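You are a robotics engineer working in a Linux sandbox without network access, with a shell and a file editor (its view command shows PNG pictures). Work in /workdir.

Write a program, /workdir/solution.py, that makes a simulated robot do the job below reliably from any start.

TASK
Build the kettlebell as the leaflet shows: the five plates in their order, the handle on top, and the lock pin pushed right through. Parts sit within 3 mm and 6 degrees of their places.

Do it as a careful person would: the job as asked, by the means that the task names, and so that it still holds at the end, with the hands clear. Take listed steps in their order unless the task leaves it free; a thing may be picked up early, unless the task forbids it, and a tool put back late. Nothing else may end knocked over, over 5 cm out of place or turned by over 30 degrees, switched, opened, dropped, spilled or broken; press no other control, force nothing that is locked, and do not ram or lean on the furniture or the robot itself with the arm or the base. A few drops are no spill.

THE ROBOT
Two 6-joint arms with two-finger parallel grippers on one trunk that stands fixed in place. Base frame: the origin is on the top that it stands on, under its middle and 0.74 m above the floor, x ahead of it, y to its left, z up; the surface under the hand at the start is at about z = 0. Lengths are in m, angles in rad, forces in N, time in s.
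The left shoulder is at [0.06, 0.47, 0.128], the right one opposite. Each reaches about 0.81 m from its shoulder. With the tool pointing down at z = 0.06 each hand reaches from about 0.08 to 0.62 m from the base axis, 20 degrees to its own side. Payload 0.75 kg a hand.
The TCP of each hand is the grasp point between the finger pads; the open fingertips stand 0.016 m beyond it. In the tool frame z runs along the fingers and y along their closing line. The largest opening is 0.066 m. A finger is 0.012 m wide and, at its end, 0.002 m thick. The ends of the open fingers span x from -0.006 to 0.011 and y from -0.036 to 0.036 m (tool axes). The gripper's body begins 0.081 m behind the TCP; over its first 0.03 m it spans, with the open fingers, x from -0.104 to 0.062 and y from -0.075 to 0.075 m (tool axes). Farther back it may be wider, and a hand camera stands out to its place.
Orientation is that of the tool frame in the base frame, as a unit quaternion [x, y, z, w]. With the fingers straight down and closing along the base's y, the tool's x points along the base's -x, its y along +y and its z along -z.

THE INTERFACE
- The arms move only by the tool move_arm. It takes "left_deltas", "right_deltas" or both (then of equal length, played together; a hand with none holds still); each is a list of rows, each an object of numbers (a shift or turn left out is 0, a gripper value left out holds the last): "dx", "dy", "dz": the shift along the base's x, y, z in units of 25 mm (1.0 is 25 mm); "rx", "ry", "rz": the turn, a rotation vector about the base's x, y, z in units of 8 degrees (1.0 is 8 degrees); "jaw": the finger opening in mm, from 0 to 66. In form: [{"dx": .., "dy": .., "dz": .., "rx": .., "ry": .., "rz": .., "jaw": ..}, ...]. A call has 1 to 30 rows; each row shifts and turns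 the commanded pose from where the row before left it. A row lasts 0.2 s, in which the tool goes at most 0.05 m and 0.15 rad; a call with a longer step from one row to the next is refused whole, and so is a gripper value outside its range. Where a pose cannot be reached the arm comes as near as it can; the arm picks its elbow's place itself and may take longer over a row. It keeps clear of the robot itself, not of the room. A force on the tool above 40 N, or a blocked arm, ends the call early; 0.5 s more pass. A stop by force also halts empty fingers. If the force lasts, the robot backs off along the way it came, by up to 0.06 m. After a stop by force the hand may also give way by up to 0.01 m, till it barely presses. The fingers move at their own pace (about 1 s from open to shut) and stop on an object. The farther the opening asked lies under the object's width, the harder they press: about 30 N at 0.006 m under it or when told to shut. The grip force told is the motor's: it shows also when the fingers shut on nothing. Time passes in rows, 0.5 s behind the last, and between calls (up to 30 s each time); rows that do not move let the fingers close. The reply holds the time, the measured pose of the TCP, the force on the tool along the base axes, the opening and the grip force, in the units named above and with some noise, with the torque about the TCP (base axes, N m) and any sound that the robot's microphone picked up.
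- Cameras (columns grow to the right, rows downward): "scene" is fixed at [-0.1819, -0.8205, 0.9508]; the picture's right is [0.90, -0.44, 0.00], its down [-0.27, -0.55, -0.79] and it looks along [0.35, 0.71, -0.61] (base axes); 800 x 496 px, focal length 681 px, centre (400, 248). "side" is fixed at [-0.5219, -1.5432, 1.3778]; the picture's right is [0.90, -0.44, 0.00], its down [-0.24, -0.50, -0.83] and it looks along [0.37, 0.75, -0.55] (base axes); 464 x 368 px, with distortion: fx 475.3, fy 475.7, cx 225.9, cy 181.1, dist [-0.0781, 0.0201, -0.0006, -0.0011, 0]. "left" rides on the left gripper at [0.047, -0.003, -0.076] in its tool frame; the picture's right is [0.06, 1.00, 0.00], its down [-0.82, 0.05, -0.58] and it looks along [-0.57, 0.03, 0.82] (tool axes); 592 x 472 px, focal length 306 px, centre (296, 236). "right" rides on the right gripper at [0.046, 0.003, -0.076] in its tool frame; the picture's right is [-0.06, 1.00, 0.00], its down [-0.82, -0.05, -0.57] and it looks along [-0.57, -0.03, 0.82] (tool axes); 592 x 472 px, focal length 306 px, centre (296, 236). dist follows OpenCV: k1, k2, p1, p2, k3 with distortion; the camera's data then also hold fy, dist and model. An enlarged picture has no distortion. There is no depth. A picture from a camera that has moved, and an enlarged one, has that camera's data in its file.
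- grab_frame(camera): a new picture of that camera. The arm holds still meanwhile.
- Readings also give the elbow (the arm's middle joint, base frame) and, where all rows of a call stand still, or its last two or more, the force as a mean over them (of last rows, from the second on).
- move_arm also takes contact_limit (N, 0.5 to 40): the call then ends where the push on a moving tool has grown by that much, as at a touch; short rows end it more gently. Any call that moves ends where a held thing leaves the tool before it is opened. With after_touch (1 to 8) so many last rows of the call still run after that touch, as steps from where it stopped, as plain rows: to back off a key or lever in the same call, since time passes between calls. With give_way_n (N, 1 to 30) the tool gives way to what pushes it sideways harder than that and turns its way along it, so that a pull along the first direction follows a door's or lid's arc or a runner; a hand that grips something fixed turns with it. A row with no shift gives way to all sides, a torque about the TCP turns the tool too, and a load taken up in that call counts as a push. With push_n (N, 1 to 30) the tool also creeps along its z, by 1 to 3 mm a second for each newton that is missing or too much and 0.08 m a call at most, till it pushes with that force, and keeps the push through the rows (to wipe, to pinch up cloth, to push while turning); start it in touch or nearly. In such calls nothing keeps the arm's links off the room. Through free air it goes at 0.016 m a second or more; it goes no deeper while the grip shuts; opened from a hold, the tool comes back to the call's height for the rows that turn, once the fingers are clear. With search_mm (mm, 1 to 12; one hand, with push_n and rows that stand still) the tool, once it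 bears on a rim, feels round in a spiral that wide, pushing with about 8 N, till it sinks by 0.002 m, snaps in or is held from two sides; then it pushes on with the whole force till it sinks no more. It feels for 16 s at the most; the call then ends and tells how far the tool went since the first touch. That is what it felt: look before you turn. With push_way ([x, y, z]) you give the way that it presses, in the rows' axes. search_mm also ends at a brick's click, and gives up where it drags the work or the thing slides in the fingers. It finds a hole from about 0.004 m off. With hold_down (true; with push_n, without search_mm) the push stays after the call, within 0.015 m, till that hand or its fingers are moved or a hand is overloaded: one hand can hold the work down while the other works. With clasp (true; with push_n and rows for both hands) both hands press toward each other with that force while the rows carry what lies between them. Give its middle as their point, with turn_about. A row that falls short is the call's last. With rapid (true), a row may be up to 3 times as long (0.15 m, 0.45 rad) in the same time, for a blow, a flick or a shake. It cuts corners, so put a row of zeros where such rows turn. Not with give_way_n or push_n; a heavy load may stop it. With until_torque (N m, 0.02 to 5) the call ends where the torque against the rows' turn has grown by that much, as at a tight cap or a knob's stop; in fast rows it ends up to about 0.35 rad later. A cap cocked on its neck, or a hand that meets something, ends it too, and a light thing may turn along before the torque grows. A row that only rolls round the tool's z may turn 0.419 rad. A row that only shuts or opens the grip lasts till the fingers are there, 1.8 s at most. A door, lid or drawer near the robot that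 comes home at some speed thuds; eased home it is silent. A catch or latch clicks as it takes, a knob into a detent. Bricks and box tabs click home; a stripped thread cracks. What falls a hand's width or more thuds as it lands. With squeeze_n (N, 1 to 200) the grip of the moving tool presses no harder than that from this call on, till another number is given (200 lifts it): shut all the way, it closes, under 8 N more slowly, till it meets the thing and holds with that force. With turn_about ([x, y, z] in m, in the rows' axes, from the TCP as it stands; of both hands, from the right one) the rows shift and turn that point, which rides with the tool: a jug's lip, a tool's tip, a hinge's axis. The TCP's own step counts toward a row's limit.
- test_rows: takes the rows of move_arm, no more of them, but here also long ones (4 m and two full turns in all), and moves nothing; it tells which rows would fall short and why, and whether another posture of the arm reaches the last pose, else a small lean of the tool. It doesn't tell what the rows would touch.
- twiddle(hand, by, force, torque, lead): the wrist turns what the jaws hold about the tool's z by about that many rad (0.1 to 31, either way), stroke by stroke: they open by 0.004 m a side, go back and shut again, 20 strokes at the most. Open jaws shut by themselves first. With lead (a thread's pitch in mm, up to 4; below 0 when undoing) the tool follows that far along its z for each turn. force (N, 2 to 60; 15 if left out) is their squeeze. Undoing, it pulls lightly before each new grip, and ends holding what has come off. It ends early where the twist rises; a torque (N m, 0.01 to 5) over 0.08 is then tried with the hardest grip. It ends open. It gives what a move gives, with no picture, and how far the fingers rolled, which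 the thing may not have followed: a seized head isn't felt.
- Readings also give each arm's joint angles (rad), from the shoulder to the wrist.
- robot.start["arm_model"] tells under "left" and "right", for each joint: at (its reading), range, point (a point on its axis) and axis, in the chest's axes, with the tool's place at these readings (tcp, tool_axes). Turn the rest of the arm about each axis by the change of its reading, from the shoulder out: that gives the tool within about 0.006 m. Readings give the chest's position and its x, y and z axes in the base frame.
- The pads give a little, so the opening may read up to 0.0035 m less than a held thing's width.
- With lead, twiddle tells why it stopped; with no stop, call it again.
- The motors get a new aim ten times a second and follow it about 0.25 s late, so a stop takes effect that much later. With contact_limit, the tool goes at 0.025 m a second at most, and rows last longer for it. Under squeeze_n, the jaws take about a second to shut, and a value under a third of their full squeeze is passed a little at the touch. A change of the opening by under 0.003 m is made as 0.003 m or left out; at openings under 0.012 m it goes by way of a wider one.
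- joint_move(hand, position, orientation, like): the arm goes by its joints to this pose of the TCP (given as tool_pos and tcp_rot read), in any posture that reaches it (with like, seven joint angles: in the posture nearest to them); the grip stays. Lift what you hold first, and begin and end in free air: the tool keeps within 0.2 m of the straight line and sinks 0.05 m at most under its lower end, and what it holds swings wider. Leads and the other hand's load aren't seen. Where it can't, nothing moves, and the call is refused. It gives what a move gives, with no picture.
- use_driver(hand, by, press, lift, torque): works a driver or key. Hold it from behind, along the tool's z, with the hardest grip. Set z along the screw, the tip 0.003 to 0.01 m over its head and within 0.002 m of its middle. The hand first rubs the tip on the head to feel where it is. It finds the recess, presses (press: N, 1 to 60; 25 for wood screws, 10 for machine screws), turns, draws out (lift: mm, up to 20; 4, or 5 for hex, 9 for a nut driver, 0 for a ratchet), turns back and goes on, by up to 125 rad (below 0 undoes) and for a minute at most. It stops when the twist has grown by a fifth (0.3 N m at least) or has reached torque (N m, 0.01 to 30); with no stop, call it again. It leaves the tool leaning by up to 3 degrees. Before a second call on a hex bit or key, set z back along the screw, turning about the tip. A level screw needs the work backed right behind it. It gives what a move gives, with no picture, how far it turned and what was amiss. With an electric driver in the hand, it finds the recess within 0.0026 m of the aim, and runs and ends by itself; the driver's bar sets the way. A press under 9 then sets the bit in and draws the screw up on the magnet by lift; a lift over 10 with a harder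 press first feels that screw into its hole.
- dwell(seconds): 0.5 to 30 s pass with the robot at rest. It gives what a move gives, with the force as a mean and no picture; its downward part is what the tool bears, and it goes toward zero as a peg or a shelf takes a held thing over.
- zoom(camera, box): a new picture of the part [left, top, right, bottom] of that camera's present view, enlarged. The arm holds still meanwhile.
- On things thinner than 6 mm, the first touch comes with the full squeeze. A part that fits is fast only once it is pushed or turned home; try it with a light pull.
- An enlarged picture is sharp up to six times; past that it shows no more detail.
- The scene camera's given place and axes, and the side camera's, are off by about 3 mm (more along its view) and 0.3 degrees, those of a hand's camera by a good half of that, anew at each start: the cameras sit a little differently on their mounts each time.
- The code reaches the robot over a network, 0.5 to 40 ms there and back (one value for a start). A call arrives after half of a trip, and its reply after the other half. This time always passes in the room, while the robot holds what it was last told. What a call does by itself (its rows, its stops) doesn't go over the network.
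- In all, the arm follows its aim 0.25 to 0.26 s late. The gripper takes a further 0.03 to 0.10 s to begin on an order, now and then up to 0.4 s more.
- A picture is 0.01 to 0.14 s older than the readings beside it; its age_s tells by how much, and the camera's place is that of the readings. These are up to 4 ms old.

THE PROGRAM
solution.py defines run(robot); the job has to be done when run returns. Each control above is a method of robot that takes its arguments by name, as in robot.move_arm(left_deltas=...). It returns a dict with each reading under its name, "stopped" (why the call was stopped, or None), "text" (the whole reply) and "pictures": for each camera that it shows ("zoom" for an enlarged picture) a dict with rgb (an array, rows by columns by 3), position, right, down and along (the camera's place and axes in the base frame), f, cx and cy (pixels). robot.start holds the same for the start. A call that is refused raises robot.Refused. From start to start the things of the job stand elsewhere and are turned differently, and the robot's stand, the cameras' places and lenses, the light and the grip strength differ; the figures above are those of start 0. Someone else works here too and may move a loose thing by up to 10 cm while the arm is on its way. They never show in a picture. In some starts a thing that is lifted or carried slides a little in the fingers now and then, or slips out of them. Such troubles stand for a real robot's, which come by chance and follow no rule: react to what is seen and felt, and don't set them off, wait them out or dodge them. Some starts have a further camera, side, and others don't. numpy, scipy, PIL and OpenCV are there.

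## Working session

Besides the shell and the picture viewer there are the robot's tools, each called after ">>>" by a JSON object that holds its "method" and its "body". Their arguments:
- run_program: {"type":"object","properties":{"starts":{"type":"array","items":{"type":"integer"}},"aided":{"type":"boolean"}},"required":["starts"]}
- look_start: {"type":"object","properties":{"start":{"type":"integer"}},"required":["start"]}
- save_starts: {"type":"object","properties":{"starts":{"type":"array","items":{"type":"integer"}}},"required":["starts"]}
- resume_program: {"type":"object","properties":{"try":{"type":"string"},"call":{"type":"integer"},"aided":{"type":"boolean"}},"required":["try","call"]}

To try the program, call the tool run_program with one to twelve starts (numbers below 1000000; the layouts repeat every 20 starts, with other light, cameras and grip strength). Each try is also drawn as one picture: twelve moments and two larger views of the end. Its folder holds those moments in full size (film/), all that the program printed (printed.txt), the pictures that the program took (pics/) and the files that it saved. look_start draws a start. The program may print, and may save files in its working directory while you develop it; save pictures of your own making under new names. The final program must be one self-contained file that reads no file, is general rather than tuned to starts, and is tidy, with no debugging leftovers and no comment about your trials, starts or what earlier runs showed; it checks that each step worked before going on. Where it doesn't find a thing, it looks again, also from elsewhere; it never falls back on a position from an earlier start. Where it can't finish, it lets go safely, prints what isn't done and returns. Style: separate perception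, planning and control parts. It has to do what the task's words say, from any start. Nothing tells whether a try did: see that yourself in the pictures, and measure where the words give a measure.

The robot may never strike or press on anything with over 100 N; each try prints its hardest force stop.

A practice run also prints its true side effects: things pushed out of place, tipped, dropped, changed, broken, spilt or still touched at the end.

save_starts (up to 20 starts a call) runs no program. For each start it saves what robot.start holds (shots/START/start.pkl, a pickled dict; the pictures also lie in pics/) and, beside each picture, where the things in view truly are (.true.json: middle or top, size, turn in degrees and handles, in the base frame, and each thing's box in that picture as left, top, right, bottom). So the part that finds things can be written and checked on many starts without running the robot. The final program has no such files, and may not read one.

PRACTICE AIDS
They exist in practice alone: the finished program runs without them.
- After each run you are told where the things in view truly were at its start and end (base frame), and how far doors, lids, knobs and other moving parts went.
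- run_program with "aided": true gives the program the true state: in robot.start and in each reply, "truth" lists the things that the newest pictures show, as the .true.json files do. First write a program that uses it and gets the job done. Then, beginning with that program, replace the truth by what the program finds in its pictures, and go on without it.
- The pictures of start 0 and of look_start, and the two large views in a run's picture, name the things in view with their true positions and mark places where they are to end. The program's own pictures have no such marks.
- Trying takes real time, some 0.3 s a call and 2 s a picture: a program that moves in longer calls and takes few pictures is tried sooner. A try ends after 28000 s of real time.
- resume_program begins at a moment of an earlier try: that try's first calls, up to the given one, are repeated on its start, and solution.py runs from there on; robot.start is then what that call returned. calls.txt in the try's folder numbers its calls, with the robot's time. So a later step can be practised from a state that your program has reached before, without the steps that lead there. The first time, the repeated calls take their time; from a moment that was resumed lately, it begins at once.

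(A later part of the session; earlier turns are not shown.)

```bash
cd /workdir; cat src/i_job.py; cat dev/drops.py dev/dump.py dev/brief.sh
```

```text
# ----------------------------------------------------------------------------------------------
# Control: the job
# ----------------------------------------------------------------------------------------------

TRIES_PER_PART, MOVES_PER_TRY = 12, 5
# For each look on the way to a grasp: by how much the part may be off, and the distances to go on to.
CLOSING_IN = (((12 * MM, 12 * DEG), (45 * MM, 28 * MM)), ((12 * MM, 12 * DEG), (14 * MM, 5 * MM, 0)),
              ((4 * MM, 8 * DEG), ()))
SIDE_STEPS = np.array([(0, 0), (0, 0), (0, 0), (1.2, 0), (-1.2, 0), (0, 1.2), (0, -1.2)]) * MM
CATCH_FORCE, HOME_FORCE = 7, 20  # N: a part has met something; the pin is pushed home


class Builder:
    """Puts the parts on, one after the other."""

    def __init__(self, robot):
        self.bench = Bench(robot)
        self.stock = self.bench.stock
        self.mishaps = (Setback, robot.Refused, np.linalg.LinAlgError)
        self.worker, self.last_seen = None, X * 0.3

    @property
    def kind(self):
        return ORDER[len(self.stock.built)]

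    @property
    def seat(self):
        return self.bench.seat

    def build(self):
        self.persist(self.bench.take_bearings, self.clear_hands)
        for step in range(len(ORDER)):
            log('STEP', step, ORDER[step])  # dev
            self.persist(functools.partial(self.add_part, step), self.recover)
        self.persist(self.bench.park, self.clear_hands)

    def persist(self, action, remedy):
        for attempt in range(TRIES_PER_PART):
            try:
                if attempt:
                    remedy()
                return action()
            except self.mishaps as mishap:
                print(f"Setback: {mishap}.")
                log(f"SETBACK: {mishap}.")  # dev
                reason = str(mishap)
        raise Setback(reason)

    def add_part(self, step):
        for _ in range(MOVES_PER_TRY):
            if len(self.stock.built) == step:
                self.carry_out(self.plan(self.bench.find(self.kind, self.last_seen)))
        if len(self.stock.built) == step:
            raise Setback(f"the {self.kind} part doesn't get within reach of its seat")

    def plan(self, things):
        """The best move for one of some alike parts. One that has fallen onto something comes first."""
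        bench = self.bench
        parked = {hand: arm_bodies(bench.other(arm).chain, REST, OPEN) for hand, arm in bench.arms.items()}
        strays = [thing for thing in things if thing.place[2] > 4 * MM]
        for choice in (strays, [thing for thing in things if thing not in strays]):
            for planner in (plan_transfer, plan_relay, plan_drag, plan_push):
                plans = [planner(bench.chains, {hand: self.stock.bodies(thing) + parked[hand] for hand in parked},
                                 thing, self.seat) for thing in choice]
                if any(plans):
                    return min(filter(None, plans), key=lambda plan: plan.cost)
        for thing in things:
            thing.doubt = np.inf
        raise Setback(f"no hand can take the {self.kind} part as it lies")

    def carry_out(self, plan):
        log('  plan', plan.hand, round(plan.cost, 2), 'source', six(plan.source), 'grasp', six(plan.grasp), 'seat', plan.seat and six(plan.seat.frame), 'pull', plan.pull is not None and plan.pull * 1000, plan.pushes)  # dev
        arm = self.worker = self.bench.arms[plan.hand]
        source = self.close_in(arm, plan)
        if source is None:
            return
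        if plan.pushes:
            return self.push(arm, plan)
        self.grip(arm, plan.thing, source)
        if plan.pull is not None:
            arm.glide(shifted(arm.tool, plan.pull), 5 * MM, touching=True)
            self.release(arm)
        elif self.seat.guides(source):
            self.fit(arm, self.seat.nearest(self.kind, source))
        else:
            arm.glide(shifted(arm.tool, Z * LIFT))
            self.gauge_load(arm, watched=False)
            if plan.seat.depth > 0:
                self.fit(arm, self.carry(arm, [self.seat]))
            else:
                self.set_down(arm, [plan.seat])

    def push(self, arm, plan):
        arm.glide(shifted(arm.tool, plan.pull + unit(plan.pull) * PUSH_GAP / 2), 4 * MM, touching=True, contact_limit=25)
        arm.glide(shifted(arm.tool, -unit(plan.pull) * PUSH_GAP / 2), touching=True)
        arm.glide(arm.tool @ pose(-Z * RETREAT), 5 * MM)
        plan.thing.frame = shifted(plan.thing.frame, plan.pull)
        self.last_seen = plan.thing.place

    def close_in(self, arm, plan):
        """Brings the open fingers to a part, looking at each stage. Gives its pose; None calls for a new plan."""
        bench, thing, source = self.bench, plan.thing, plan.source

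        def tool(back):
            return source @ plan.grasp @ pose(-Z * back)

        thing.doubt = np.inf
        bench.park(bench.other(arm))
        arm.open_to(plan.opening)
        bench.go(arm, arm.chain.reach(tool(APPROACH)))
        for tolerance, stages in CLOSING_IN:
            guess, slack = bench.expect(Thing(thing.kind, source), 2 * GRIP_SLACK)
            view = bench.look(arm)
            dump('hover', thing.kind, guess, view, self.stock.bodies(thing), slack)  # dev
            fit = refine(thing.kind, guess, view, self.stock.bodies(thing), slack, 8 * MM)
            log('    hover', fit and (st6(step_between(source, fit.frame)), round(fit.support, 2), fit.count))  # dev
            if fit is None:
                raise Setback(f"the {thing.kind} part isn't where it was")
            if np.any(np.array(gap_between(fit.frame, source)) > tolerance):
                arm.glide(tool(APPROACH))
                thing.frame, thing.doubt = fit.frame, 0.0
                return None
            source = fit.frame
            for back in stages:
                if arm.glide(tool(back), 5 * MM, contact_limit=25) and back > 5 * MM:
                    raise Setback(f"the {arm.hand} hand met something on its way to the {thing.kind} part")
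                log('    down', round(back * 1000), st6(step_between(tool(back), arm.tool)), arm.force)  # dev
        if (inv(tool(0)) @ arm.tool)[2, 3] < -1.5 * MM:
            arm.glide(tool(0), contact_limit=15)
        return source

    def grip(self, arm, thing, source):
        arm.grip()
        log('    grip', arm.opening, arm.force)  # dev
        if not -5 * MM < arm.opening - WIDTHS[thing.kind] < 3 * MM:
            raise Setback(f"the {arm.hand} hand didn't get hold of the {thing.kind} part")
        self.stock.loose.remove(thing)
        arm.load = Thing(thing.kind, inv(arm.tool) @ source)

    def gauge_load(self, arm, watched):
        """Corrects the load's pose in the hand by sight. Tells if it showed."""
        frame = self.bench.gauge(arm.held, arm, watched)
        log('    gauge', None if frame is None else st6(step_between(arm.held.frame, frame)))  # dev
        if frame is not None:
            arm.load.frame = inv(arm.tool) @ frame
        return frame is not None

    def carry(self, arm, seats):
        """Brings the load to the entrance of the first of some seats that this grasp serves for."""
        kind, bench = arm.load.kind, self.bench
        space = Space(arm.chain, self.stock.bodies() + bench.other(arm).bodies, opening_for(kind))
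        for seat in seats:
            cost, seat = best_seat(space, kind, seat, inv(arm.load.frame))
            goal = arm.chain.reach(seat.entrance @ inv(arm.load.frame)) if np.isfinite(cost) else None
            if goal is not None and bench.space(arm).route(arm.q, goal):
                bench.go(arm, goal)
                return seat
        raise Setback(f"the {kind} part can't be put down as it is held")

    def fit(self, arm, seat):
        """Puts the load on its seat, lets go and checks that it sits there."""
        self.bench.post_watch(arm, seat)
        self.insert(arm, seat)
        thing = self.release(arm)
        if not self.accept(thing, self.bench.gauge(thing, arm)):
            raise Setback(f"the {thing.kind} part doesn't sit right")

    def accept(self, thing, frame):
        """Enters a loose part as built if the pose in which it was seen is home. Tells if it is."""
        if frame is None:
            return False
        log('  SEATED', thing.kind, st6(step_between(self.seat.nearest(thing.kind, frame).frame, frame)))  # dev
        if not self.seat.holds(thing.kind, frame):
            return False
        self.stock.build_in(thing, self.seat.nearest(thing.kind, frame).frame)
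        return True

    def insert(self, arm, seat):
        """Lines the load up by sight and slides it home; where it catches, draws back and tries again."""
        sideways = np.array([axis for axis in seat.frame[:3, :3].T if abs(axis @ seat.way) < 0.5])
        for side_step in SIDE_STEPS:
            if not (seat.guides(arm.held.frame) or self.gauge_load(arm, watched=True)):
                raise Setback(f"the {arm.load.kind} part doesn't show in the hand")
            if self.slide(arm, replace(seat, frame=shifted(seat.frame, side_step @ sideways))):
                return
            self.withdraw(arm, seat)
        raise Setback(f"the {arm.load.kind} part doesn't go on")

    def withdraw(self, arm, seat):
        back = seat.remaining(seat.entrance) - seat.remaining(arm.held.frame)
        arm.glide(shifted(arm.tool, -seat.way * back), 4 * MM)

    def slide(self, arm, seat):
        """Moves the load along the seat's way in short steps till something resists. Tells if it is home."""
        aim, free = seat.remaining(arm.held.frame), []
        while aim > -12 * MM:
            clear, before = aim - seat.depth, seat.remaining(arm.held.frame)
            aim -= 4 * MM if clear > -14 * MM or aim < 14 * MM else 10 * MM
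            stopped = arm.glide(seat.before(aim) @ inv(arm.load.frame), 3 * MM, touching=clear < 6 * MM)
            if stopped == OUT_OF_REACH and clear > 0:
                raise Setback(f"the {arm.load.kind} part can't be lined up as it is held")
            if 4 * MM < clear <= 8 * MM:
                self.gauge_load(arm, watched=seat.depth > 0)
            resistance = -arm.force @ seat.way
            log('    in', round(aim * 1000), round((aim - seat.depth) * 1000), st6(step_between(seat.before(aim), arm.held.frame)), arm.force, arm.opening)  # dev
            limit = HOME_FORCE if seat.way[2] > -0.5 and aim < 20 * MM else CATCH_FORCE
            caught = len(free) >= 2 and clear < 4 * MM and resistance > np.median(free[-4:]) + limit
            rests = aim < -6 * MM and before - 0.7 * MM < seat.remaining(arm.held.frame) < 0.7 * MM
            if stopped or caught or rests:
                break
            free.append(resistance)
        return seat.remaining(arm.held.frame) < 2.5 * MM

    def release(self, arm):
        """Eases off, opens the fingers and draws them back. Gives the part, entered as a loose one."""
        arm.glide(arm.tool, touching=True)
        thing, arm.load = replace(arm.held, doubt=np.inf), None
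        self.stock.loose.append(thing)
        self.last_seen = thing.place
        arm.open_to(opening_for(thing.kind))
        arm.glide(arm.tool @ pose(-Z * RETREAT), 5 * MM)
        return thing

    def set_down(self, arm, seats):
        self.slide(arm, self.carry(arm, seats))
        self.release(arm)

    def put_aside(self, arm):
        """Sets the load down on a free place: as it should lie or, failing that, as it is held."""
        self.gauge_load(arm, watched=False)
        held = arm.held
        as_held = pose(rotation=held.frame[:3, :3])
        rests = (table_stance(held.kind), shifted(as_held, -Z * lowest(held.kind, as_held)))
        spares = [spare_seats(held.kind, rest, held.place, self.stock.bodies()) for rest in rests]
        self.set_down(arm, (seat for seats in spares for seat in itertools.islice(seats, 150)))

    def back_off(self):
        """Draws both hands, and what they hold, away from everything."""
        for arm in self.bench.arms.values():
            if arm.load is None:
                arm.open_to(min(OPEN, arm.opening + 22 * MM))
                if self.bench.space(arm).gap(arm.q) < FREE_GAP:
                    arm.glide(arm.tool @ pose(-Z * RETREAT), 5 * MM)
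            elif self.seat.guides(arm.held.frame):
                self.withdraw(arm, self.seat)
        self.bench.park()

    def clear_hands(self):
        self.back_off()
        for arm in self.bench.arms.values():
            if arm.load is not None:
                self.put_aside(arm)
        self.bench.park()

    def recover(self):
        """Empties the hands and looks afresh at the kettlebell, and for the part: it may have fallen, even home."""
        bench, stock, kind = self.bench, self.stock, self.kind
        if self.worker:
            self.last_seen, self.worker = self.worker.tool[:3, 3], None
        self.back_off()
        views, stock.tumbled = bench.find_kettlebell(), kind
        if any(arm.load for arm in bench.arms.values()):
            return self.clear_hands()
        thing = bench.seek_on_way(kind, views)
        if thing:
            return self.accept(thing, thing.frame)
        for view in views:
            dump('update', view, stock)  # dev
            stock.update(view)
        log('  recover', six(stock.base.frame), [(six(t.frame), np.round(t.doubt * 1000)) for t in stock.of_kind(kind)])  # dev


def run(robot):
    LOG.append(open('out.txt', 'w', buffering=1))  # dev
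    builder = Builder(robot)
    try:
        builder.build()
        print("The kettlebell is built.")
    except Setback as setback:
        missing = ", ".join(ORDER[len(builder.stock.built):]) or "none"
        print(f"Not done: {setback}. Parts still missing: {missing}.")
        try:
            builder.persist(builder.clear_hands, builder.back_off)
        except Setback as further:
            print(f"The hands aren't clear: {further}.")
import random
_send, _run = Arm.send, run
PLAN = {}


def send(self, rows, **options):
    if self.load is not None and "jaw" not in rows[0]:
        b = PLAN["builder"]
        step = len(b.stock.built)
        mode = PLAN.get(step)
        held = self.held
        seat = b.seat
        travelling = len(rows) > 8
        over = np.linalg.norm(np.cross(held.place - seat.frame[:3, 3], seat.way)) < 0.01
        depth = seat.depth - seat.remaining(held.frame)
        k = None
        if mode == "travel" and travelling:
            k = RNG.randrange(len(rows) // 3, len(rows))
        elif mode == "above" and over and not travelling and depth > -RNG.uniform(0, 0.025):
            k = 0
        elif mode == "on" and over and depth > RNG.uniform(0.002, 0.6 * seat.depth):
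            k = 0
        elif mode == "beside" and over and not travelling:
            PLAN.pop(step)
            a = RNG.uniform(0, 2 * np.pi)
            self.glide(shifted(self.tool, turn(Z * a) @ X * RNG.uniform(0.02, 0.07)))
            k = 0
        if k is not None:
            PLAN.pop(step, None)
            if k:
                _send(self, rows[:k], **options)
            log("FORCED DROP", mode, held.kind, six(self.held.frame))
            print("FORCED DROP", mode, held.kind)
            _send(self, [{"jaw": float(min(66, self.opening / MM + 14))}])
            _send(self, [{"jaw": 0.0}])
            if self.opening > 0.01:
                log("   caught again")
            return "slipped"
    return _send(self, rows, **options)


Arm.send = send
_init = Builder.__init__


def init(self, robot):
    global RNG
    _init(self, robot)
    RNG = random.Random(int(np.asarray(robot.start["pictures"]["scene"]["rgb"]).sum()))
    PLAN["builder"] = self
    for step in DROP_STEPS():
        PLAN[step] = RNG.choice(DROP_MODES)


Builder.__init__ = init
DROP_MODES = ["travel", "beside", "beside"]


def DROP_STEPS():
    return RNG.sample(range(5), 3) + [5, 6]
def plain(o):
    if isinstance(o, Thing): return {"_": "Thing", "kind": o.kind, "frame": o.frame, "doubt": o.doubt, "id": id(o)}
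    if isinstance(o, View):
        return {"_": "View", "frame": o.frame, "f": o.f, "centre": o.centre, "blockers": plain(o.blockers),
                "png": cv2.imencode(".png", o.rgb.astype(np.uint8))[1]}
    if isinstance(o, Shape):
        return {"_": "Shape", "name": next((k for k, v in SHAPES.items() if v is o), None), "solids": [s.vertices for s in o.solids]}
    if isinstance(o, Inventory): return {"_": "Inventory", **{k: plain(v) for k, v in vars(o).items()}}
    if isinstance(o, (list, tuple)): return [plain(x) for x in o]
    return o


def dump(tag, *a):
    import pickle
    LOG.append(0)
    log("   dump %s_%03d" % (tag, len(LOG)))
    pickle.dump(plain(a), open("%s_%03d.pkl" % (tag, len(LOG)), "wb"))
#!/bin/bash
grep -n "$2" runs/$1/out.txt | sed 's/array//g; s/np.float64//g; s/  */ /g' | cut -c1-${3:-200}
```

```bash
cd /workdir; for r in runs/028_*; do echo "== $r"; grep -n "FORCED\|SETBACK\|STEP\|plan .*True$" $r/out.txt | sed 's/array//g; s/np.float64//g; s/  */ /g' | cut -c1-130 | awk '{k=$0; sub(/^[0-9]+:/,"",k); if (k!=p) print; p=k}' | head -34; done
```

```text
== runs/028_start21
5:STEP 0 teal
13:SETBACK: the teal part isn't where it was.
131:FORCED DROP beside teal [372.8 17. 158.8 -1.1 0.2 69.6]
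133:SETBACK: the teal part slipped out of the right hand.
293:STEP 1 yellow
317:FORCED DROP beside yellow [325. 16.5 115. -6.9 -1.2 -89.5]
319:SETBACK: the yellow part slipped out of the right hand.
574:STEP 2 red
653:STEP 3 yellow
728:STEP 4 teal
767:FORCED DROP beside teal [285.6 -41.6 145.4 -0.5 0.3 90.5]
770:SETBACK: the teal part slipped out of the left hand.
818: plan left 1.23 source [272.7 -29.9 1.7 1.7 -1.2 95.8] grasp [ 71.6 -18.4 20.5 148.6 -21.4 -29.1] seat None pull [-18.1 -67.6 
883:STEP 5 handle
909:FORCED DROP beside handle [341.2 -31.9 120.1 0.4 3. 91.9]
935:STEP 6 pin
952:FORCED DROP travel pin [ 315.6 -347.8 144.8 -0.9 -12.5 -0.5]
955:SETBACK: the pin part slipped out of the right hand.
1034:SETBACK: the pin part isn't where it was.
1111: plan right 0.72 source [ 261.3 -359.6 9.7 6.7 12.8 -169.5] grasp [ -29.1 18.4 11.6 -102.6 -146.6 -15.2] seat None pull [-15.
1118:SETBACK: the pin part isn't where it was.
== runs/028_start22
5:STEP 0 teal
22:FORCED DROP beside teal [339.9 15.9 173.5 -0.5 1.2 100.5]
25:SETBACK: the teal part slipped out of the right hand.
26:SETBACK: row 1 steps farther than a row can; nothing moved.
== runs/028_start25
4:STEP 0 teal
21:FORCED DROP travel teal [272.6 74.9 141.9 0.2 -0.2 -93.2]
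23:SETBACK: the teal part slipped out of the left hand.
181:STEP 1 yellow
236:STEP 2 red
260:FORCED DROP beside red [337.6 56. 144.5 0.1 -0.6 -89.9]
263:SETBACK: the red part slipped out of the left hand.
401:STEP 3 yellow
455:STEP 4 teal
472:FORCED DROP beside teal [ 322.2 3.5 181. -0.6 1.6 -102.1]
474:SETBACK: the teal part slipped out of the left hand.
578:STEP 5 handle
604:FORCED DROP beside handle [298.3 56.2 145.7 -0.2 -0.3 89.1]
607:SETBACK: the handle part slipped out of the right hand.
645: plan right 1.87 source [ 632.9 -189.8 36.3 55.9 -106.2 -86.8] grasp [ 55.2 -13.7 -13.5 98. 3. -43.1] seat None pull [ 0. 30. 
648:SETBACK: the handle part isn't where it was.
686: plan right 1.82 source [ 633.2 -188.4 37.5 57.2 -106. -87. ] grasp [ 56.8 -14.7 -13.7 97.8 3.6 -42.1] seat None pull [ 0. 30.
700: plan right 2.02 source [ 628.4 -154.8 32.9 59.1 -100.1 -82.3] grasp [ 61.1 -9.1 -9.2 101.8 -1.6 -37. ] seat None pull [ 0. 30
712:SETBACK: the handle part isn't where it was.
750: plan right 2.04 source [ 629.5 -155.7 33.7 59.7 -100.1 -82.2] grasp [ 61.2 -9.1 -9. 101.5 -1.5 -36.6] seat None pull [ 0. 30.
774:SETBACK: the handle part isn't where it was.
812: plan right 2.17 source [ 629.6 -155.4 36.5 62. -100.2 -82.1] grasp [ 61.4 -3.9 -9.2 100.6 -0.7 -35.1] seat None pull [ 0. 30.
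916:STEP 6 pin
935:FORCED DROP travel pin [ 234.9 -112.2 212.2 11.1 -7.6 -3.7]
938:SETBACK: the pin part slipped out of the right hand.
== runs/028_start26
5:STEP 0 teal
29:FORCED DROP beside teal [273.4 52.4 134.3 0.5 0.3 -90.1]
31:SETBACK: the teal part slipped out of the left hand.
188:STEP 1 yellow
208:SETBACK: the yellow part slipped out of the left hand.
352:STEP 2 red
408:STEP 3 yellow
425:FORCED DROP travel yellow [298.8 -64.7 160.2 -1.4 -11.7 -12.4]
427:SETBACK: the yellow part slipped out of the right hand.
546:STEP 4 teal
570:FORCED DROP beside teal [298.6 26.2 133.4 -0.2 -4.3 -91.3]
572:SETBACK: the teal part slipped out of the right hand.
618:STEP 5 handle
642:FORCED DROP beside handle [339.2 45.2 141.3 1.3 -1. 89.5]
644:SETBACK: the handle part slipped out of the right hand.
686: plan right 1.74 source [452.7 74.4 32.8 77.9 76.5 62.8] grasp [-59.6 34.1 34.5 50.6 -74.4 149. ] seat None pull [-35. 60.6 0.
700: plan left 1.45 source [455. 140.5 33.4 92.8 48. 39.6] grasp [ 64.5 3.7 -0.7 47.6 -4.9 -15.8] seat None pull [-35. -60.6 0. ] 
714: plan left 1.43 source [438.8 71.7 33.5 82.6 69. 55.9] grasp [ 64.8 19.1 24.8 50.6 -24.8 -0.5] seat None pull [-15. -26. 0.] T
728: plan right 1.47 source [438. 40.5 33.5 78.6 76.1 62. ] grasp [ -65.4 18.6 22.1 -34.6 74.6 -157.4] seat None pull [-12.9 48.3 
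742: plan left 1.68 source [450.5 92.3 32.9 86.9 61. 50.3] grasp [ 65.7 19.2 14.1 49.7 -17.6 -6.6] seat None pull [-35. -60.6 0. ]
754:SETBACK: the handle part doesn't get within reach of its seat.
792: plan left 1.48 source [434.6 19.4 33.1 75.9 79.7 65.1] grasp [ 68.1 12.1 14.8 78. -22.5 -14.9] seat None pull [ -0. -30. 0.] 
806: plan left 1.52 source [445.9 -6.6 33.6 74.8 82. 67.2] grasp [ 64.6 20.7 25.6 50.3 -26.1 -0.4] seat None pull [ -7.8 -29. 0. ]
820: plan right 1.63 source [451.8 -32.9 33.9 71.6 86.6 70.9] grasp [ -65. 19.8 24.1 -36.9 75.4 -158.3] seat None pull [-25. 43.3 
834: plan left 1.61 source [452. 19. 33.1 81.6 70.6 57.6] grasp [ 64.2 21.1 26.8 50.8 -26.6 0.6] seat None pull [-25. -43.3 0. ] T
848: plan left 1.63 source [447.9 -32.6 33.6 74.1 83. 67.8] grasp [ 64.3 26.9 25.7 50.4 -27. 0.5] seat None pull [-12.9 -48.3 0. ]
860:SETBACK: the handle part doesn't get within reach of its seat.
898: plan right 1.45 source [450.9 -81.5 33.9 61. 99. 80.9] grasp [ -65.3 9.3 7.5 -16.4 69.7 -154. ] seat None pull [-25. 43.3 0. 
912: plan left 1.63 source [447.3 -27.6 32.5 73.3 82.6 67.9] grasp [ 64.1 27. 25.9 51.1 -26.8 0.6] seat None pull [-12.9 -48.3 0. 
930: plan right 1.46 source [451.5 -78.7 33.9 59.7 100.2 81.4] grasp [ -65.1 8.6 5.9 -14.9 68.9 -153.3] seat None pull [-25. 43.3 
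944: plan left 1.48 source [445.8 -22.9 32.3 73.5 82.3 67.9] grasp [ 64.2 21. 26.9 51.2 -26.7 0.3] seat None pull [ -7.8 -29. 0. ]
958: plan right 1.85 source [457. -52. 51. 75.3 97.4 67.3] grasp [ -66.2 16.7 17.7 -31.9 61.4 -164.9] seat None pull [-25. 43.3 0.
961:SETBACK: the handle part doesn't get within reach of its seat.
997: plan right 1.59 source [452.7 -51.6 31.6 68.7 90.2 74.4] grasp [ -65.7 19.5 18.5 -30.1 74.2 -157.4] seat None pull [-25. 43.3
== runs/028_start28
5:STEP 0 teal
29:FORCED DROP beside teal [277.8 73. 127.3 0.3 0.8 -89.9]
31:SETBACK: the teal part slipped out of the left hand.
192:STEP 1 yellow
250:STEP 2 red
262:SETBACK: the red part isn't where it was.
358:FORCED DROP travel red [253.7 89.8 140.4 -0.1 0.9 -87. ]
360:SETBACK: the red part slipped out of the left hand.
493:STEP 3 yellow
547:STEP 4 teal
571:FORCED DROP beside teal [267.8 112.6 137.4 -0.6 -0.7 -90.5]
573:SETBACK: the teal part slipped out of the right hand.
676:STEP 5 handle
702:FORCED DROP beside handle [271.9 42.6 146.6 2.8 -0.4 91. ]
704:SETBACK: the handle part slipped out of the right hand.
742: plan left 1.01 source [338.9 95.7 33.5 94.9 42. 34.1] grasp [ 41.7 -10.3 -22.7 64.4 8.5 -50. ] seat None pull [ -0. -30. 0.] 
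756: plan left 0.96 source [343.3 88.2 33.2 95.6 39.2 32.3] grasp [ 59. -10.1 -19.1 68.9 -0.1 -41.1] seat None pull [ -7.8 -29. 0.
787:SETBACK: the handle part slipped out of the right hand.
826: plan left 1.0 source [326.1 104.7 32.2 94.9 40.7 34. ] grasp [ 24.3 -8.6 -24.4 58.4 19.6 -61.8] seat None pull [ 7.8 -29. 0. 
840: plan left 0.98 source [331.6 91.6 33.5 94.6 42.9 35.2] grasp [ 44.9 -11. -23.7 64.9 7.4 -49.3] seat None pull [ -0. -30. 0.] 
854: plan left 0.96 source [336.3 87.8 33.4 95.6 39.5 32.6] grasp [ 59.2 -10. -18.8 69. -0.4 -40.9] seat None pull [ -7.8 -29. 0. 
868: plan left 1.09 source [331.5 71. 33.3 93.7 45.2 37.2] grasp [ 47.2 -7.8 -22.5 66.1 5.5 -47.3] seat None pull [ -0. -30. 0.] T
880:SETBACK: the handle part doesn't get within reach of its seat.
918: plan left 1.02 source [338.3 64.7 33.2 95.1 40.9 33.6] grasp [ 60.4 -9.7 -17.3 69.6 -1.4 -39.7] seat None pull [ -7.8 -29. 0.
925: plan left 1.0 source [342.5 76.3 36.1 97.6 41.3 29.5] grasp [ 39.4 -15.2 -23.4 60.1 10.7 -51.1] seat None pull [ -0. -30. 0.]
940:SETBACK: the handle part isn't where it was.
978: plan left 1.03 source [338.2 64.3 33.2 95.1 40.8 33.6] grasp [ 60.3 -9.7 -17.4 69.6 -1.4 -39.8] seat None pull [ -7.8 -29. 0.
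993:SETBACK: the handle part isn't where it was.
1031: plan left 1.11 source [338. 64.4 33.2 95.1 40.9 33.7] grasp [ 60.4 -4.9 -18.2 69.6 -1.4 -39.7] seat None pull [ -7.8 -29. 0.
1046: plan left 1.16 source [341.3 67.9 42.2 -51.9 116.6 -86.9] grasp [-41.7 17.1 -21.7 -9.1 68.1 113.7] seat None pull [ -0. -30.
1058:SETBACK: the handle part isn't where it was.
1096: plan left 1.08 source [338.3 65.9 32.7 -47.6 110.6 -91.1] grasp [-40.7 9.4 -23.5 -10.9 74.3 108.6] seat None pull [ -0. -30.
1110: plan left 1.54 source [342.8 45.3 62.4 109.6 47. 36.1] grasp [ 27.7 -17.1 -22. 61.2 26.7 -52.1] seat None pull [ 7.8 -29. 0.
1113:SETBACK: the handle part isn't where it was.
== runs/028_start29
5:STEP 0 teal
29:FORCED DROP beside teal [330.2 67.5 128.2 -0.1 1.1 -90.7]
31:SETBACK: the teal part slipped out of the left hand.
191:STEP 1 yellow
212:SETBACK: the yellow part slipped out of the left hand.
378:STEP 2 red
402:FORCED DROP beside red [320.1 113.1 136. -0.2 -0.4 -90.5]
404:SETBACK: the red part slipped out of the left hand.
537:STEP 3 yellow
561:FORCED DROP beside yellow [374.6 74.5 155.6 -0.6 -2.2 -90.4]
563:SETBACK: the yellow part slipped out of the left hand.
629:SETBACK: no hand can take the yellow part as it lies.
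697: plan left 1.46 source [392.3 163.7 30.2 72.3 63.9 68.8] grasp [ -75.6 17. 12.4 1.5 -125.2 122.3] seat None pull [ 0. 70. 0.] 
711: plan left 1.24 source [403. 225.7 29.9 75.9 58. 61.8] grasp [ 2.5 10.2 -20.2 72.2 45.5 -105.1] seat None pull [30. 0. 0.] Tru
780:STEP 4 teal
941:STEP 5 handle
960:FORCED DROP travel handle [467.4 -74.7 143.2 -2.3 -0.5 -92. ]
963:SETBACK: the handle part slipped out of the right hand.
999: plan right 0.77 source [395.3 -73.1 37.1 75.7 -84.1 -66.4] grasp [ -7.5 -22.1 -23.7 31.6 -47.6 52.3] seat None pull [-29. -7.
1002:SETBACK: the handle part isn't where it was.
1058:SETBACK: the handle part slipped out of the left hand.
1094: plan right 0.82 source [341.8 -60.3 35.9 74.7 -84.3 -67.8] grasp [ -8.4 -15.9 -25.2 32.8 -47. 51.6] seat None pull [-29. -7.
1097: plan right 0.76 source [342.3 -57.7 37.9 69.7 -89. -53.5] grasp [ -8.9 -22.2 -22.4 21.5 -51.8 44.6] seat None pull [-29. -7.
1109: plan right 0.76 source [342. -53.3 42. 64.2 -90.3 -48.6] grasp [-12. -24.6 -23.2 18.4 -54.2 38.9] seat None pull [-29. -7.8 
1121:SETBACK: the handle part isn't where it was.
1210:STEP 6 pin
1229:FORCED DROP travel pin [287.9 -44.2 256.4 35.5 -12.8 -8.5]
1232:SETBACK: the pin part slipped out of the right hand.
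1307:SETBACK: the pin part isn't where it was.
1466: plan right -4.39 source [358.1 -6.6 1.6 -20.3 20.2 129.1] grasp [-52.3 0.4 4.3 133.5 13.4 49.9] seat None pull [-26. 15. 0.]
1469: plan right -0.04 source [356.9 -4. 8.6 -2. 10.1 130. ] grasp [-42.6 -0.6 9. 172.9 7.2 6.9] seat None pull [-21.2 21.2 0. ] T
1483: plan right 0.84 source [337.5 12.6 27.6 54.8 -25.1 126.9] grasp [ -32.7 -6.6 26.3 43. -149.6 15.8] seat None pull [-29. 7.8 
1486: plan right 0.86 source [337.2 18.2 20.7 56.3 -14.5 118.2] grasp [ -24.6 -5.4 33. 56.6 -144.5 24.2] seat None pull [-29. 7.8 
1489:SETBACK: the pin part isn't where it was.
== runs/028_start33
5:STEP 0 teal
23:SETBACK: the teal part slipped out of the left hand.
262:FORCED DROP beside teal [ 369.1 30.9 201.9 1.2 2.2 -117. ]
265:SETBACK: the teal part slipped out of the left hand.
266:SETBACK: row 1 steps farther than a row can; nothing moved.
== runs/028_start36
4:STEP 0 teal
63:STEP 1 yellow
89:FORCED DROP beside yellow [290.5 16. 125.8 0.4 1.2 -90. ]
91:SETBACK: the yellow part slipped out of the left hand.
195:SETBACK: the yellow part isn't where it was.
364:STEP 2 red
381:FORCED DROP travel red [383. 98.5 149.5 0.1 1. -95.5]
384:SETBACK: the red part slipped out of the left hand.
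518:STEP 3 yellow
592:STEP 4 teal
616:FORCED DROP beside teal [333.2 131.1 132.8 -1.1 2.4 -90.4]
618:SETBACK: the teal part slipped out of the left hand.
722:STEP 5 handle
746:FORCED DROP beside handle [262.3 68.7 144.2 4. -4.6 90.6]
748:SETBACK: the handle part slipped out of the right hand.
784: plan right 1.06 source [220. 56.3 33.2 73. -84.1 -70.4] grasp [ 63.3 1.3 -5.9 103.3 -3.1 -31.5] seat None pull [-7.8 29. 0. ]
848:STEP 6 pin
881:FORCED DROP beside pin [167.3 109.4 94.4 13.9 0.3 -0.1]
883:SETBACK: the pin part slipped out of the right hand.
962:SETBACK: the pin part isn't where it was.
```

```bash
cd /workdir; cat dev/lib.py dev/ed.py dev/tins.py dev/tplan.py; cat /tmp/d2.py /tmp/v.py; du -sh runs; df -h /workdir | tail -1
```

```text
import glob, json, pickle, sys, os
for _f in sorted(glob.glob('/workdir/src/*.py')): exec(compile(open(_f).read(),_f,'exec'))
sys.path.insert(0,'/workdir/dev')
from mont import mont
np.set_printoptions(precision=2,suppress=True,linewidth=170)
def loadpic(path):
    d=json.load(open(path.replace('.png','.json'))); d={k:(np.array(v) if isinstance(v,list) else v) for k,v in d.items()}
    d['rgb']=cv2.imread(path)[:,:,::-1].copy(); return d
def draw(view,items,scale=1,gain=1.0,blockers=(),im=None):
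    if im is None:
        im=(255*(view.rgb[:,:,::-1]/255)**gain).astype(np.uint8); im=cv2.resize(im,None,fx=scale,fy=scale,interpolation=cv2.INTER_CUBIC)
    for i,(s,T) in enumerate(items):
        o=outline_of(s,T,view,[x for j,x in enumerate(items) if j!=i]+list(blockers))
        for u in view.project(apply(T,o.points)): cv2.circle(im,(int((u[0]*scale-.5)*16),int((u[1]*scale-.5)*16)),14,(255,0,255),-1,cv2.LINE_AA,4)
    return im
def truth(i):
    T={}
    for f in glob.glob(f'/workdir/shots/{i%20}/pics/*.true.json'):
        for t in json.load(open(f))['things']: T[(t['name'],tuple(t['centre']))]=t
    return list(T.values())
def six(T): return np.r_[T[:3,3]*1000,np.degrees(rotvec(T))]
def tool_of(r,hand): return pose(r[hand+'_tool_pos'],Rotation.from_quat(r[hand+'_tcp_rot']).as_matrix())
def world_items(s):
    out=[]
    for t in truth(s):
        n=t['name']; k=n.split()[0] if 'plate' in n else n.split()[-1]
        if k=='leaflet': continue
        if k=='pin': out.append([k,pose(t['centre'],turn(-Y*13*DEG))@pose((-0.017,0,0))]); continue
        out.append([k,standing(*t['centre'][:2],np.radians(t['yaw']))])
    return out
def hullmask(view,shape,T):
    m=np.zeros(view.rgb.shape[:2],np.uint8); ys,xs=np.mgrid[0:m.shape[0]:2,0:m.shape[1]:2]
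    P=view.frame[:3,3]+view.rays(np.c_[xs.ravel(),ys.ravel()]+.5)
    return cv2.resize(hidden(view,P,[(shape,T)],0).reshape(xs.shape).astype(np.uint8),m.shape[::-1])
def unplain(o,memo):
    if isinstance(o,list): return [unplain(x,memo) for x in o]
    if isinstance(o,dict) and '_' in o:
        if o['_']=='Thing': return memo.setdefault(o['id'],Thing(o['kind'],o['frame'],o['doubt']))
        if o['_']=='Shape': return SHAPES[o['name']] if o['name'] else Shape([Solid(v) for v in o['solids']])
        if o['_']=='View':
            F=o['frame']; v=View(dict(right=F[:3,0],down=F[:3,1],along=F[:3,2],position=F[:3,3],f=o['f'],cx=o['centre'][0],cy=o['centre'][1],rgb=cv2.imdecode(o['png'],1)))
            v.blockers=[tuple(b) for b in unplain(o['blockers'],memo)]; return v
        if o['_']=='Inventory':
            I=Inventory([])
            for k,v in o.items(): setattr(I,k,unplain(v,memo))
            return I
    return o
def undump(f): return unplain(pickle.load(open(f,'rb')),{})
def sub(f,a,b,n=1):
    f='/workdir/src/'+f if '/' not in f else f
    s=open(f).read(); assert s.count(a)>=1,(f,a); open(f,'w').write(s.replace(a,b) if n==0 else s.replace(a,b,n))
import sys
SRC=sys.argv[1]
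exec(open('/workdir/dev/lib.py').read().replace('/workdir/src/',SRC+'/'))
import time
for f in sorted(glob.glob(sys.argv[2])):
    d=undump(f); view,stock=d[:2]; thing=d[2] if len(d)>2 else None
    k=thing.kind if thing else stock.tumbled
    t=time.time(); stock.update(view,thing)
    print(f[5:],k,stock.tumbled,[six(t.frame).round(0) for t in stock.of_kind(k)],'%.1fs'%(time.time()-t))
exec(open('/workdir/dev/lib.py').read())
import time
def layout(s):
    W=[Thing(k,T) for k,T in world_items(s)]
    W+=[Thing('leaflet',standing(*t['centre'][:2],np.radians(t['yaw']+90))@pose((-.096,0,0))) for t in truth(s) if t['name']=='leaflet']
    return W
def desc(p,chains):
    c=chains[p.hand]; q=c.reach(p.source@p.grasp)
    if p.pull is not None: return f'DRAG {p.hand[0]} {p.cost:.2f} {p.pull*1000} grasp {six(p.grasp)} e{q[2]/DEG:.0f}'
    q2=c.reach(p.seat.entrance@p.grasp)
    return ('' if p.seat.depth else f'RELAY{p.seat.frame[:2,3]} ')+f'{p.hand[0]} {p.cost:.2f} t{tilt_of(p.seat.frame@p.grasp@DOWN)/DEG:.0f} e{q[2]/DEG:.0f}/{q2[2]/DEG:.0f}'
def setup(s):
    st=pickle.load(open(f'shots/{s}/start.pkl','rb')); W=layout(s)
    chains={h:Chain(st['arm_model'][h],pose(st['chest position'])) for h in('left','right')}
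    base=[t for t in W if t.kind=='base'][0]
    fix=[Thing('trunk',np.eye(4))]+[Thing('pedestal',pose((.06,y,0))) for y in(.47,-.47)]+[Thing('cradle',pose(t.place*(1,1,0))) for t in W if t.kind=='pin']
    return W,chains,base,fix
def plan_for(things,W,fix,chains,seat):
    for planner in (plan_transfer,plan_relay,plan_drag,plan_push):
        c=[]
        for t in things:
            ob=[o.body for o in W+fix if o is not t]
            obs={h:ob+arm_bodies(chains['left' if h=='right' else 'right'],REST,OPEN) for h in chains}
            c.append(planner(chains,obs,t,seat))
        if any(c): return min(filter(None,c),key=lambda p:p.cost)
if __name__=='__main__':
  for s in map(int,sys.argv[1:]):
    W,chains,base,fix=setup(s)
    line=f'{s} {base.place[:2]}'; t0=time.time()
    for step,k in enumerate(ORDER):
        seat=seat_for(step,base.frame)
        for move in range(4):
            things=[t for t in W if t.kind==k and t.place[2]<.02]
            t1=time.time(); p=plan_for(things,W,fix,chains,seat)
            if p is None: line+=f' | {k} NONE {things[0].place[:2]}'; things[0].frame=seat.frame; break
            line+=f' | {k[:2]} '+desc(p,chains)+(' %.0fs'%(time.time()-t1) if time.time()-t1>4 else '')
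            p.thing.frame=p.seat.frame if p.pull is None else shifted(p.thing.frame,p.pull)
            if p.pull is None and p.seat.depth>0: break
    print(line,'%.0fs'%(time.time()-t0),flush=True)
import sys
sys.argv=sys.argv[:1]
exec(open('/workdir/dev/tplan.py').read().split("if __name__")[0])
def case(s,f,kind,T):
    W,chains,base,fix=setup(s)
    d=undump(f); stock=d[1]; stock.loose=[t for t in stock.loose if t.kind!=kind]
    t=Thing(kind,T); seat=seat_for(len(stock.built),stock.base.frame)
    obs={h:stock.bodies()+arm_bodies(chains['left' if h=='right' else 'right'],REST,OPEN) for h in chains}
    print(kind,'clearance',clearance(kind,T,stock.bodies()),'lift',lifting_cost(chains,obs,t))
    for planner in (plan_transfer,plan_relay,plan_drag,plan_push):
        t0=time.time(); p=planner(chains,obs,t,seat); print(' ',planner.__name__,p and desc(p,chains),'%.0fs'%(time.time()-t0))
    return chains,obs,t,stock
case(16,'runs/026_start16/update_098.pkl','handle',pose(np.array([368,8,49])*MM,turn(np.array([92,-30,-108.5])*DEG)))
f=sorted(glob.glob('runs/026_start13/inspect_*.pkl'))[-1]
chains,obs,t,stock=case(13,f,'pin',pose(np.array([111.9,-367.3,11.4])*MM,turn(np.array([1.1,7.4,-39.8])*DEG)))
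print('no pedestal',lifting_cost(chains,{h:[stock.base.body] for h in chains},t))
v=undump(f)[0]; cv2.imwrite('/tmp/a.png',draw(v,[],2,0.6))
B=stock.base.frame
d=undump('runs/026_start13/inspect_*.pkl'.replace('*',sorted(glob.glob('runs/026_start13/inspect_*.pkl'))[0].split('_')[-1][:-4]))
for k,T in (('yellow',B@pose(Y*.0665)),('yellow',B@pose(-Y*.0665)),('teal',B@pose(X*.0805)@spin(Z,np.pi/2))):
    case(13,sorted(glob.glob('runs/026_start13/inspect_*.pkl'))[-1],k,T)
exec(open('/workdir/dev/lib.py').read())
fs=sys.argv[2:]; out=[]
for i,f in enumerate(fs):
    d=undump(f); v=d[0] if isinstance(d[0],View) else next(x for x in d if isinstance(x,View))
    im=draw(v,[],1,0.7); cv2.putText(im,os.path.basename(f),(5,20),0,0.7,(0,255,0),2); cv2.imwrite(f'/tmp/v{i}.png',im); out.append(f'/tmp/v{i}.png')
os.system(f'python3 /workdir/dev/mont.py {sys.argv[1]} 330 '+' '.join(out))
4.4G	runs
/dev/vda        252G  6.3G   75G   8% /
```

```bash
cd /workdir; f() { sed -n "$2" runs/$1/out.txt | grep -v "dump\|anchor\|kettlebell\|  down\|   in " | sed 's/array//g; s/np.float64//g; s/  */ /g; s/ sd .*//' | cut -c1-210; }; f 028_start28 738,790p; echo; f 028_start29 996,1060p | grep -v "sight handle None"; echo; f 028_start36 780,848p | grep -v "sight handle None"
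```

```text
 recover [246.5 81.1 0. 0. 0. 89.9] [(([ 360.7, 62.8, 34.3, 1.6, -91.1, -121.6]), (9.0))]
 inspect handle [ 360.7 62.8 34.3 1.6 -91.1 -121.6] [(([338.9, 95.7, 33.5, 94.9, 42. , 34.1]), (4.0))]
 plan left 1.01 source [338.9 95.7 33.5 94.9 42. 34.1] grasp [ 41.7 -10.3 -22.7 64.4 8.5 -50. ] seat None pull [ -0. -30. 0.] True
 hover (([-4.9, 3.8, 3.5, 1.4, -1. , 1.3]), 0.85, 39)
 hover (([ 3.3, 3.6, -1.1, -0.9, 0.3, 0.1]), 0.89, 39)
 hover (([-0.3, 0.6, -1. , -0.3, 0.6, -0.4]), 0.97, 35)
 inspect handle [338.9 65.7 33.5 94.9 42. 34.1] [(([343.3, 88.2, 33.2, 95.6, 39.2, 32.3]), (4.0))]
 plan left 0.96 source [343.3 88.2 33.2 95.6 39.2 32.3] grasp [ 59. -10.1 -19.1 68.9 -0.1 -41.1] seat None pull [ -7.8 -29. 0. ] True
 hover (([-1.6, -1.2, -0.7, 0.2, 0.6, -0.3]), 0.98, 54)
 hover (([ 3.5, 11. , 2.6, -1.7, -2. , 0.7]), 0.95, 38)
 hover (([-0.5, 3.1, -3.9, -5.9, -4.9, -2.4]), 0.88, 36)
 plan right 1.8 source [344.6 101.1 31.2 86.9 34.4 32.7] grasp [ -2.5 3.8 107.2 -20.5 132.3 -76.4] seat [246.5 81.1 87. 0. 0. 89.9] pull False False
 hover (([ -2.2, -10.8, 1.9, 7.5, 6.3, 1.6]), 0.83, 157)
 hover (([0.2, 0.6, 0.7, 0.2, 0.2, 0.2]), 0.84, 128)
 STOP right 1282.0 stopped in row 4 (right hand): the force on the tool changed by as much as was asked; the commanded pose now lies on the row's line, as far along as the tool got [1.2 2. 1. ] 0.0468
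 at [ 42.9 40.3 82.2 60.7 40.7 -39. ] to [ 43.6 41.7 82. 60.8 41. -39.6] n 4 [([ 1.6, -0.3, 0.9, -2.2, 0.4, 1.4]), ([ 2.2, 0.7, 0.3, -2. , 0.1, 1.2]), ([ 2.8, 1.7, -0.4, -2. , -0.2, 1.1])]
 hover (([ 0.2, 0.7, -1. , 0. , -0.5, -0. ]), 0.86, 150)
 STOP right 1285.3 stopped in row 2 (right hand): the force on the tool changed by as much as was asked; the commanded pose now lies on the row's line, as far along as the tool got [-1.6 -1.3 3.3] 0.0465
 at [ 43.6 41.1 81. 61.2 40.3 -39.8] to [ 44.1 42.5 81.3 61. 40.3 -39.9] n 2 [([ 2.4, 1.7, 0.1, -2.5, 0.1, 2.1]), ([ 3. , 3.2, 1.2, -2.7, 0.1, 1.2])]
 grip 0.0241 [ 0.4 -0.5 -0.3]
 STOP right 1288.5 stopped in row 5 (right hand): the held thing left the tool; the commanded pose is now the measured one [-0.7 -1.5 0. ] 0.0
 at [ 43.5 36.6 78.6 54.9 43.2 -31.8] to [ 43.5 36.7 79.5 55.3 43.1 -32. ] n 5 [([ 2.5, 6.2, 2.5, 3.8, -2.8, -5.9]), ([ 2.5, 1.8, 2. , 1.5, -1.7, -3.4]), ([ 2.5, 0. , 1.4, -0.9, -0.6, -0.3])]
SETBACK: the handle part slipped out of the right hand.

 recover [344.1 129.2 0. 0. 0. 90. ] [(([395.3, -73.1, 37.1, 75.7, -84.1, -66.4]), (5.0))]
 plan right 0.77 source [395.3 -73.1 37.1 75.7 -84.1 -66.4] grasp [ -7.5 -22.1 -23.7 31.6 -47.6 52.3] seat None pull [-29. -7.8 0. ] True
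 hover None
SETBACK: the handle part isn't where it was.
 recover [344.1 129.2 0. 0. 0. 90. ] [(([395.3, -73.1, 37.1, 75.7, -84.1, -66.4]), (inf))]
 inspect handle [395.3 -73.1 37.1 75.7 -84.1 -66.4] [(([393.5, -73.1, 33.3, 71.4, -82.7, -66.9]), (5.0))]
 plan left 3.58 source [393.5 -73.1 33.3 71.4 -82.7 -66.9] grasp [ -1.3 4.8 104.2 -17.1 109. -129.9] seat [344.1 129.2 87. 0. 0. 90. ] pull False False
 hover (([ 1.2, 1.7, -1.6, 1.4, -1.4, 0.4]), 0.92, 153)
 hover (([-0.1, 0.5, 0.1, -0. , -0.1, 0.1]), 0.87, 139)
 hover (([ 0. , -0.5, 0.5, 0.4, 0.1, -0.1]), 0.82, 131)
 grip 0.0243 [-3.1 3.2 5.5]
 sight handle 0.98 103 [-3.6 -0.1 -0.1 -0.3 0.3 0.1]
 gauge [-3.6 -0.1 -0.1 -0.3 0.3 0.1]
 STOP left 1518.6 stopped in row 9 (left hand): the held thing left the tool; the commanded pose is now the measured one [ 0.1 -0.8 0.6] 0.0
 at [ 63.4 30.6 62.5 9.7 72.8 -37.4] to [ 76.5 20.4 106.2 -95.2 97.7 -143.9] n 63 [([ 0.5, 7.1, -1.2, 0.5, -7.6, -0.1]), ([ 0.5, 6.6, -1.2, 0.5, -7.1, -0.1]), ([ 0.5, 4.9, -1.2, 0.5, -5.4, -0.1]), ([ 0.5, 2.4, 
SETBACK: the handle part slipped out of the left hand.

 recover [292.9 82.5 0. 0. 0. 90.1] [(([220. , 56.3, 33.2, 73. , -84.1, -70.4]), (5.0))]
 plan right 1.06 source [220. 56.3 33.2 73. -84.1 -70.4] grasp [ 63.3 1.3 -5.9 103.3 -3.1 -31.5] seat None pull [-7.8 29. 0. ] True
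 hover (([ 0.1, -1.4, -0.9, -1.2, -0.3, -0.3]), 1.0, 82)
 hover (([ 0.7, 3.2, 0.1, -0.9, 0.5, 0. ]), 1.0, 52)
 hover (([-1.4, 0.6, -1.3, 2.9, -1.1, -1.4]), 0.76, 55)
 inspect handle [212.2 85.3 33.2 73. -84.1 -70.4] [(([214.7, 84. , 33.1, 71.9, -83.1, -67.3]), (5.0))]
 plan left 3.76 source [214.7 84. 33.1 71.9 -83.1 -67.3] grasp [ 1.3 4.8 104.2 -17.1 -109. 129.9] seat [292.9 82.5 87. 0. 0. 90.1] pull False False
 hover (([ 0.6, 3.7, 0.9, -3. , -2.3, 0.5]), 0.76, 128)
 hover (([ 0.2, -1.5, -0.4, 2.2, 0.7, -0.4]), 0.84, 145)
 hover (([-0.2, -0.3, 0.7, 0.7, -0.3, 0.2]), 0.87, 162)
 grip 0.0244 [-2.8 -1.6 2.8]
 sight handle 0.97 123 [-3.2 -0.2 -0.5 0.7 0.6 0.1]
 gauge [-3.2 -0.2 -0.5 0.7 0.6 0.1]
 sight handle 0.98 122 [ 0.4 0.6 -0.1 0.1 -0.4 -0.5]
 sight handle 0.94 179 [ 1.1 0.9 1.6 -0.3 0. -0.1]
 gauge [ 1.2 1.1 1.3 0.1 -0.5 -0.6]
 sight handle 0.93 116 [-0.7 -0.8 -1.4 -0. 0.1 0.4]
 sight handle 0.93 194 [ 1. 1.1 1.5 0.2 -0.1 -0.5]
 gauge [ 0.2 0.1 -0. 0.1 -0. 0. ]
 sight handle 0.94 160 [-1.3 0.2 -1.3 0.5 1.2 0.8]
 sight handle 0.99 219 [ 1.6 2.2 0.7 -0.2 0. -0.6]
 SEATED handle [ 1.4 1.2 -0.3 0.2 -0.1 0.2]
STEP 6 pin
```

```bash
cd /workdir; for p in $(ls runs | sed 's/_.*//' | sort -u); do n=$(ls -d runs/${p}_* | wc -l); f=$(cat runs/${p}_*/out.txt 2>/dev/null | grep -c FORCED); s=$(cat runs/${p}_*/out.txt 2>/dev/null | grep "SETBACK.*slipped" | sed 's/SETBACK: the //; s/ part.*//' | sort | uniq -c | tr '\n' ' ' | sed 's/  */ /g'); echo "$p n=$n forced=$f slips: $s"; done | tail -18; grep -n -A14 "SETBACK: the handle part slipped" runs/02[0-7]_*/out.txt | grep -c . ; for r in runs/02[1-7]_*; do if ! grep -q FORCED $r/out.txt 2>/dev/null; then grep -H -B1 "SETBACK.*slipped" $r/out.txt | grep -v "  at " | cut -c1-100;  fi; done | grep SETB
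```

```text
011 n=2 forced=0 slips: 
012 n=10 forced=0 slips: 
013 n=1 forced=0 slips: 
014 n=1 forced=0 slips:  1 teal 1 yellow 
015 n=1 forced=0 slips: 
016 n=2 forced=0 slips:  1 teal 
017 n=2 forced=0 slips: 
018 n=1 forced=0 slips: 
019 n=2 forced=0 slips: 
020 n=3 forced=0 slips: 
021 n=3 forced=0 slips: 
022 n=1 forced=0 slips: 
023 n=4 forced=0 slips:  1 handle 1 red 1 yellow 
024 n=3 forced=0 slips: 
025 n=3 forced=0 slips:  2 red 1 teal 2 yellow 
026 n=4 forced=14 slips:  4 handle 2 pin 1 red 4 teal 3 yellow 
027 n=12 forced=0 slips:  3 teal 4 yellow 
028 n=8 forced=31 slips:  7 handle 5 pin 4 red 14 teal 7 yellow 
79
runs/023_start7/out.txt:SETBACK: the yellow part slipped out of the left hand.
runs/023_start7/out.txt:SETBACK: the red part slipped out of the left hand.
runs/023_start7/out.txt:SETBACK: the handle part slipped out of the right hand.
runs/025_start12/out.txt:SETBACK: the yellow part slipped out of the left hand.
runs/025_start12/out.txt:SETBACK: the red part slipped out of the left hand.
runs/025_start12/out.txt:SETBACK: the red part slipped out of the left hand.
runs/025_start12/out.txt:SETBACK: the yellow part slipped out of the left hand.
runs/025_start12/out.txt:SETBACK: the teal part slipped out of the left hand.
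runs/027_start101/out.txt:SETBACK: the teal part slipped out of the right hand.
runs/027_start108/out.txt:SETBACK: the teal part slipped out of the left hand.
runs/027_start108/out.txt:SETBACK: the yellow part slipped out of the left hand.
runs/027_start114/out.txt:SETBACK: the teal part slipped out of the left hand.
runs/027_start114/out.txt:SETBACK: the yellow part slipped out of the right hand.
runs/027_start114/out.txt:SETBACK: the yellow part slipped out of the right hand.
runs/027_start114/out.txt:SETBACK: the yellow part slipped out of the right hand.
```

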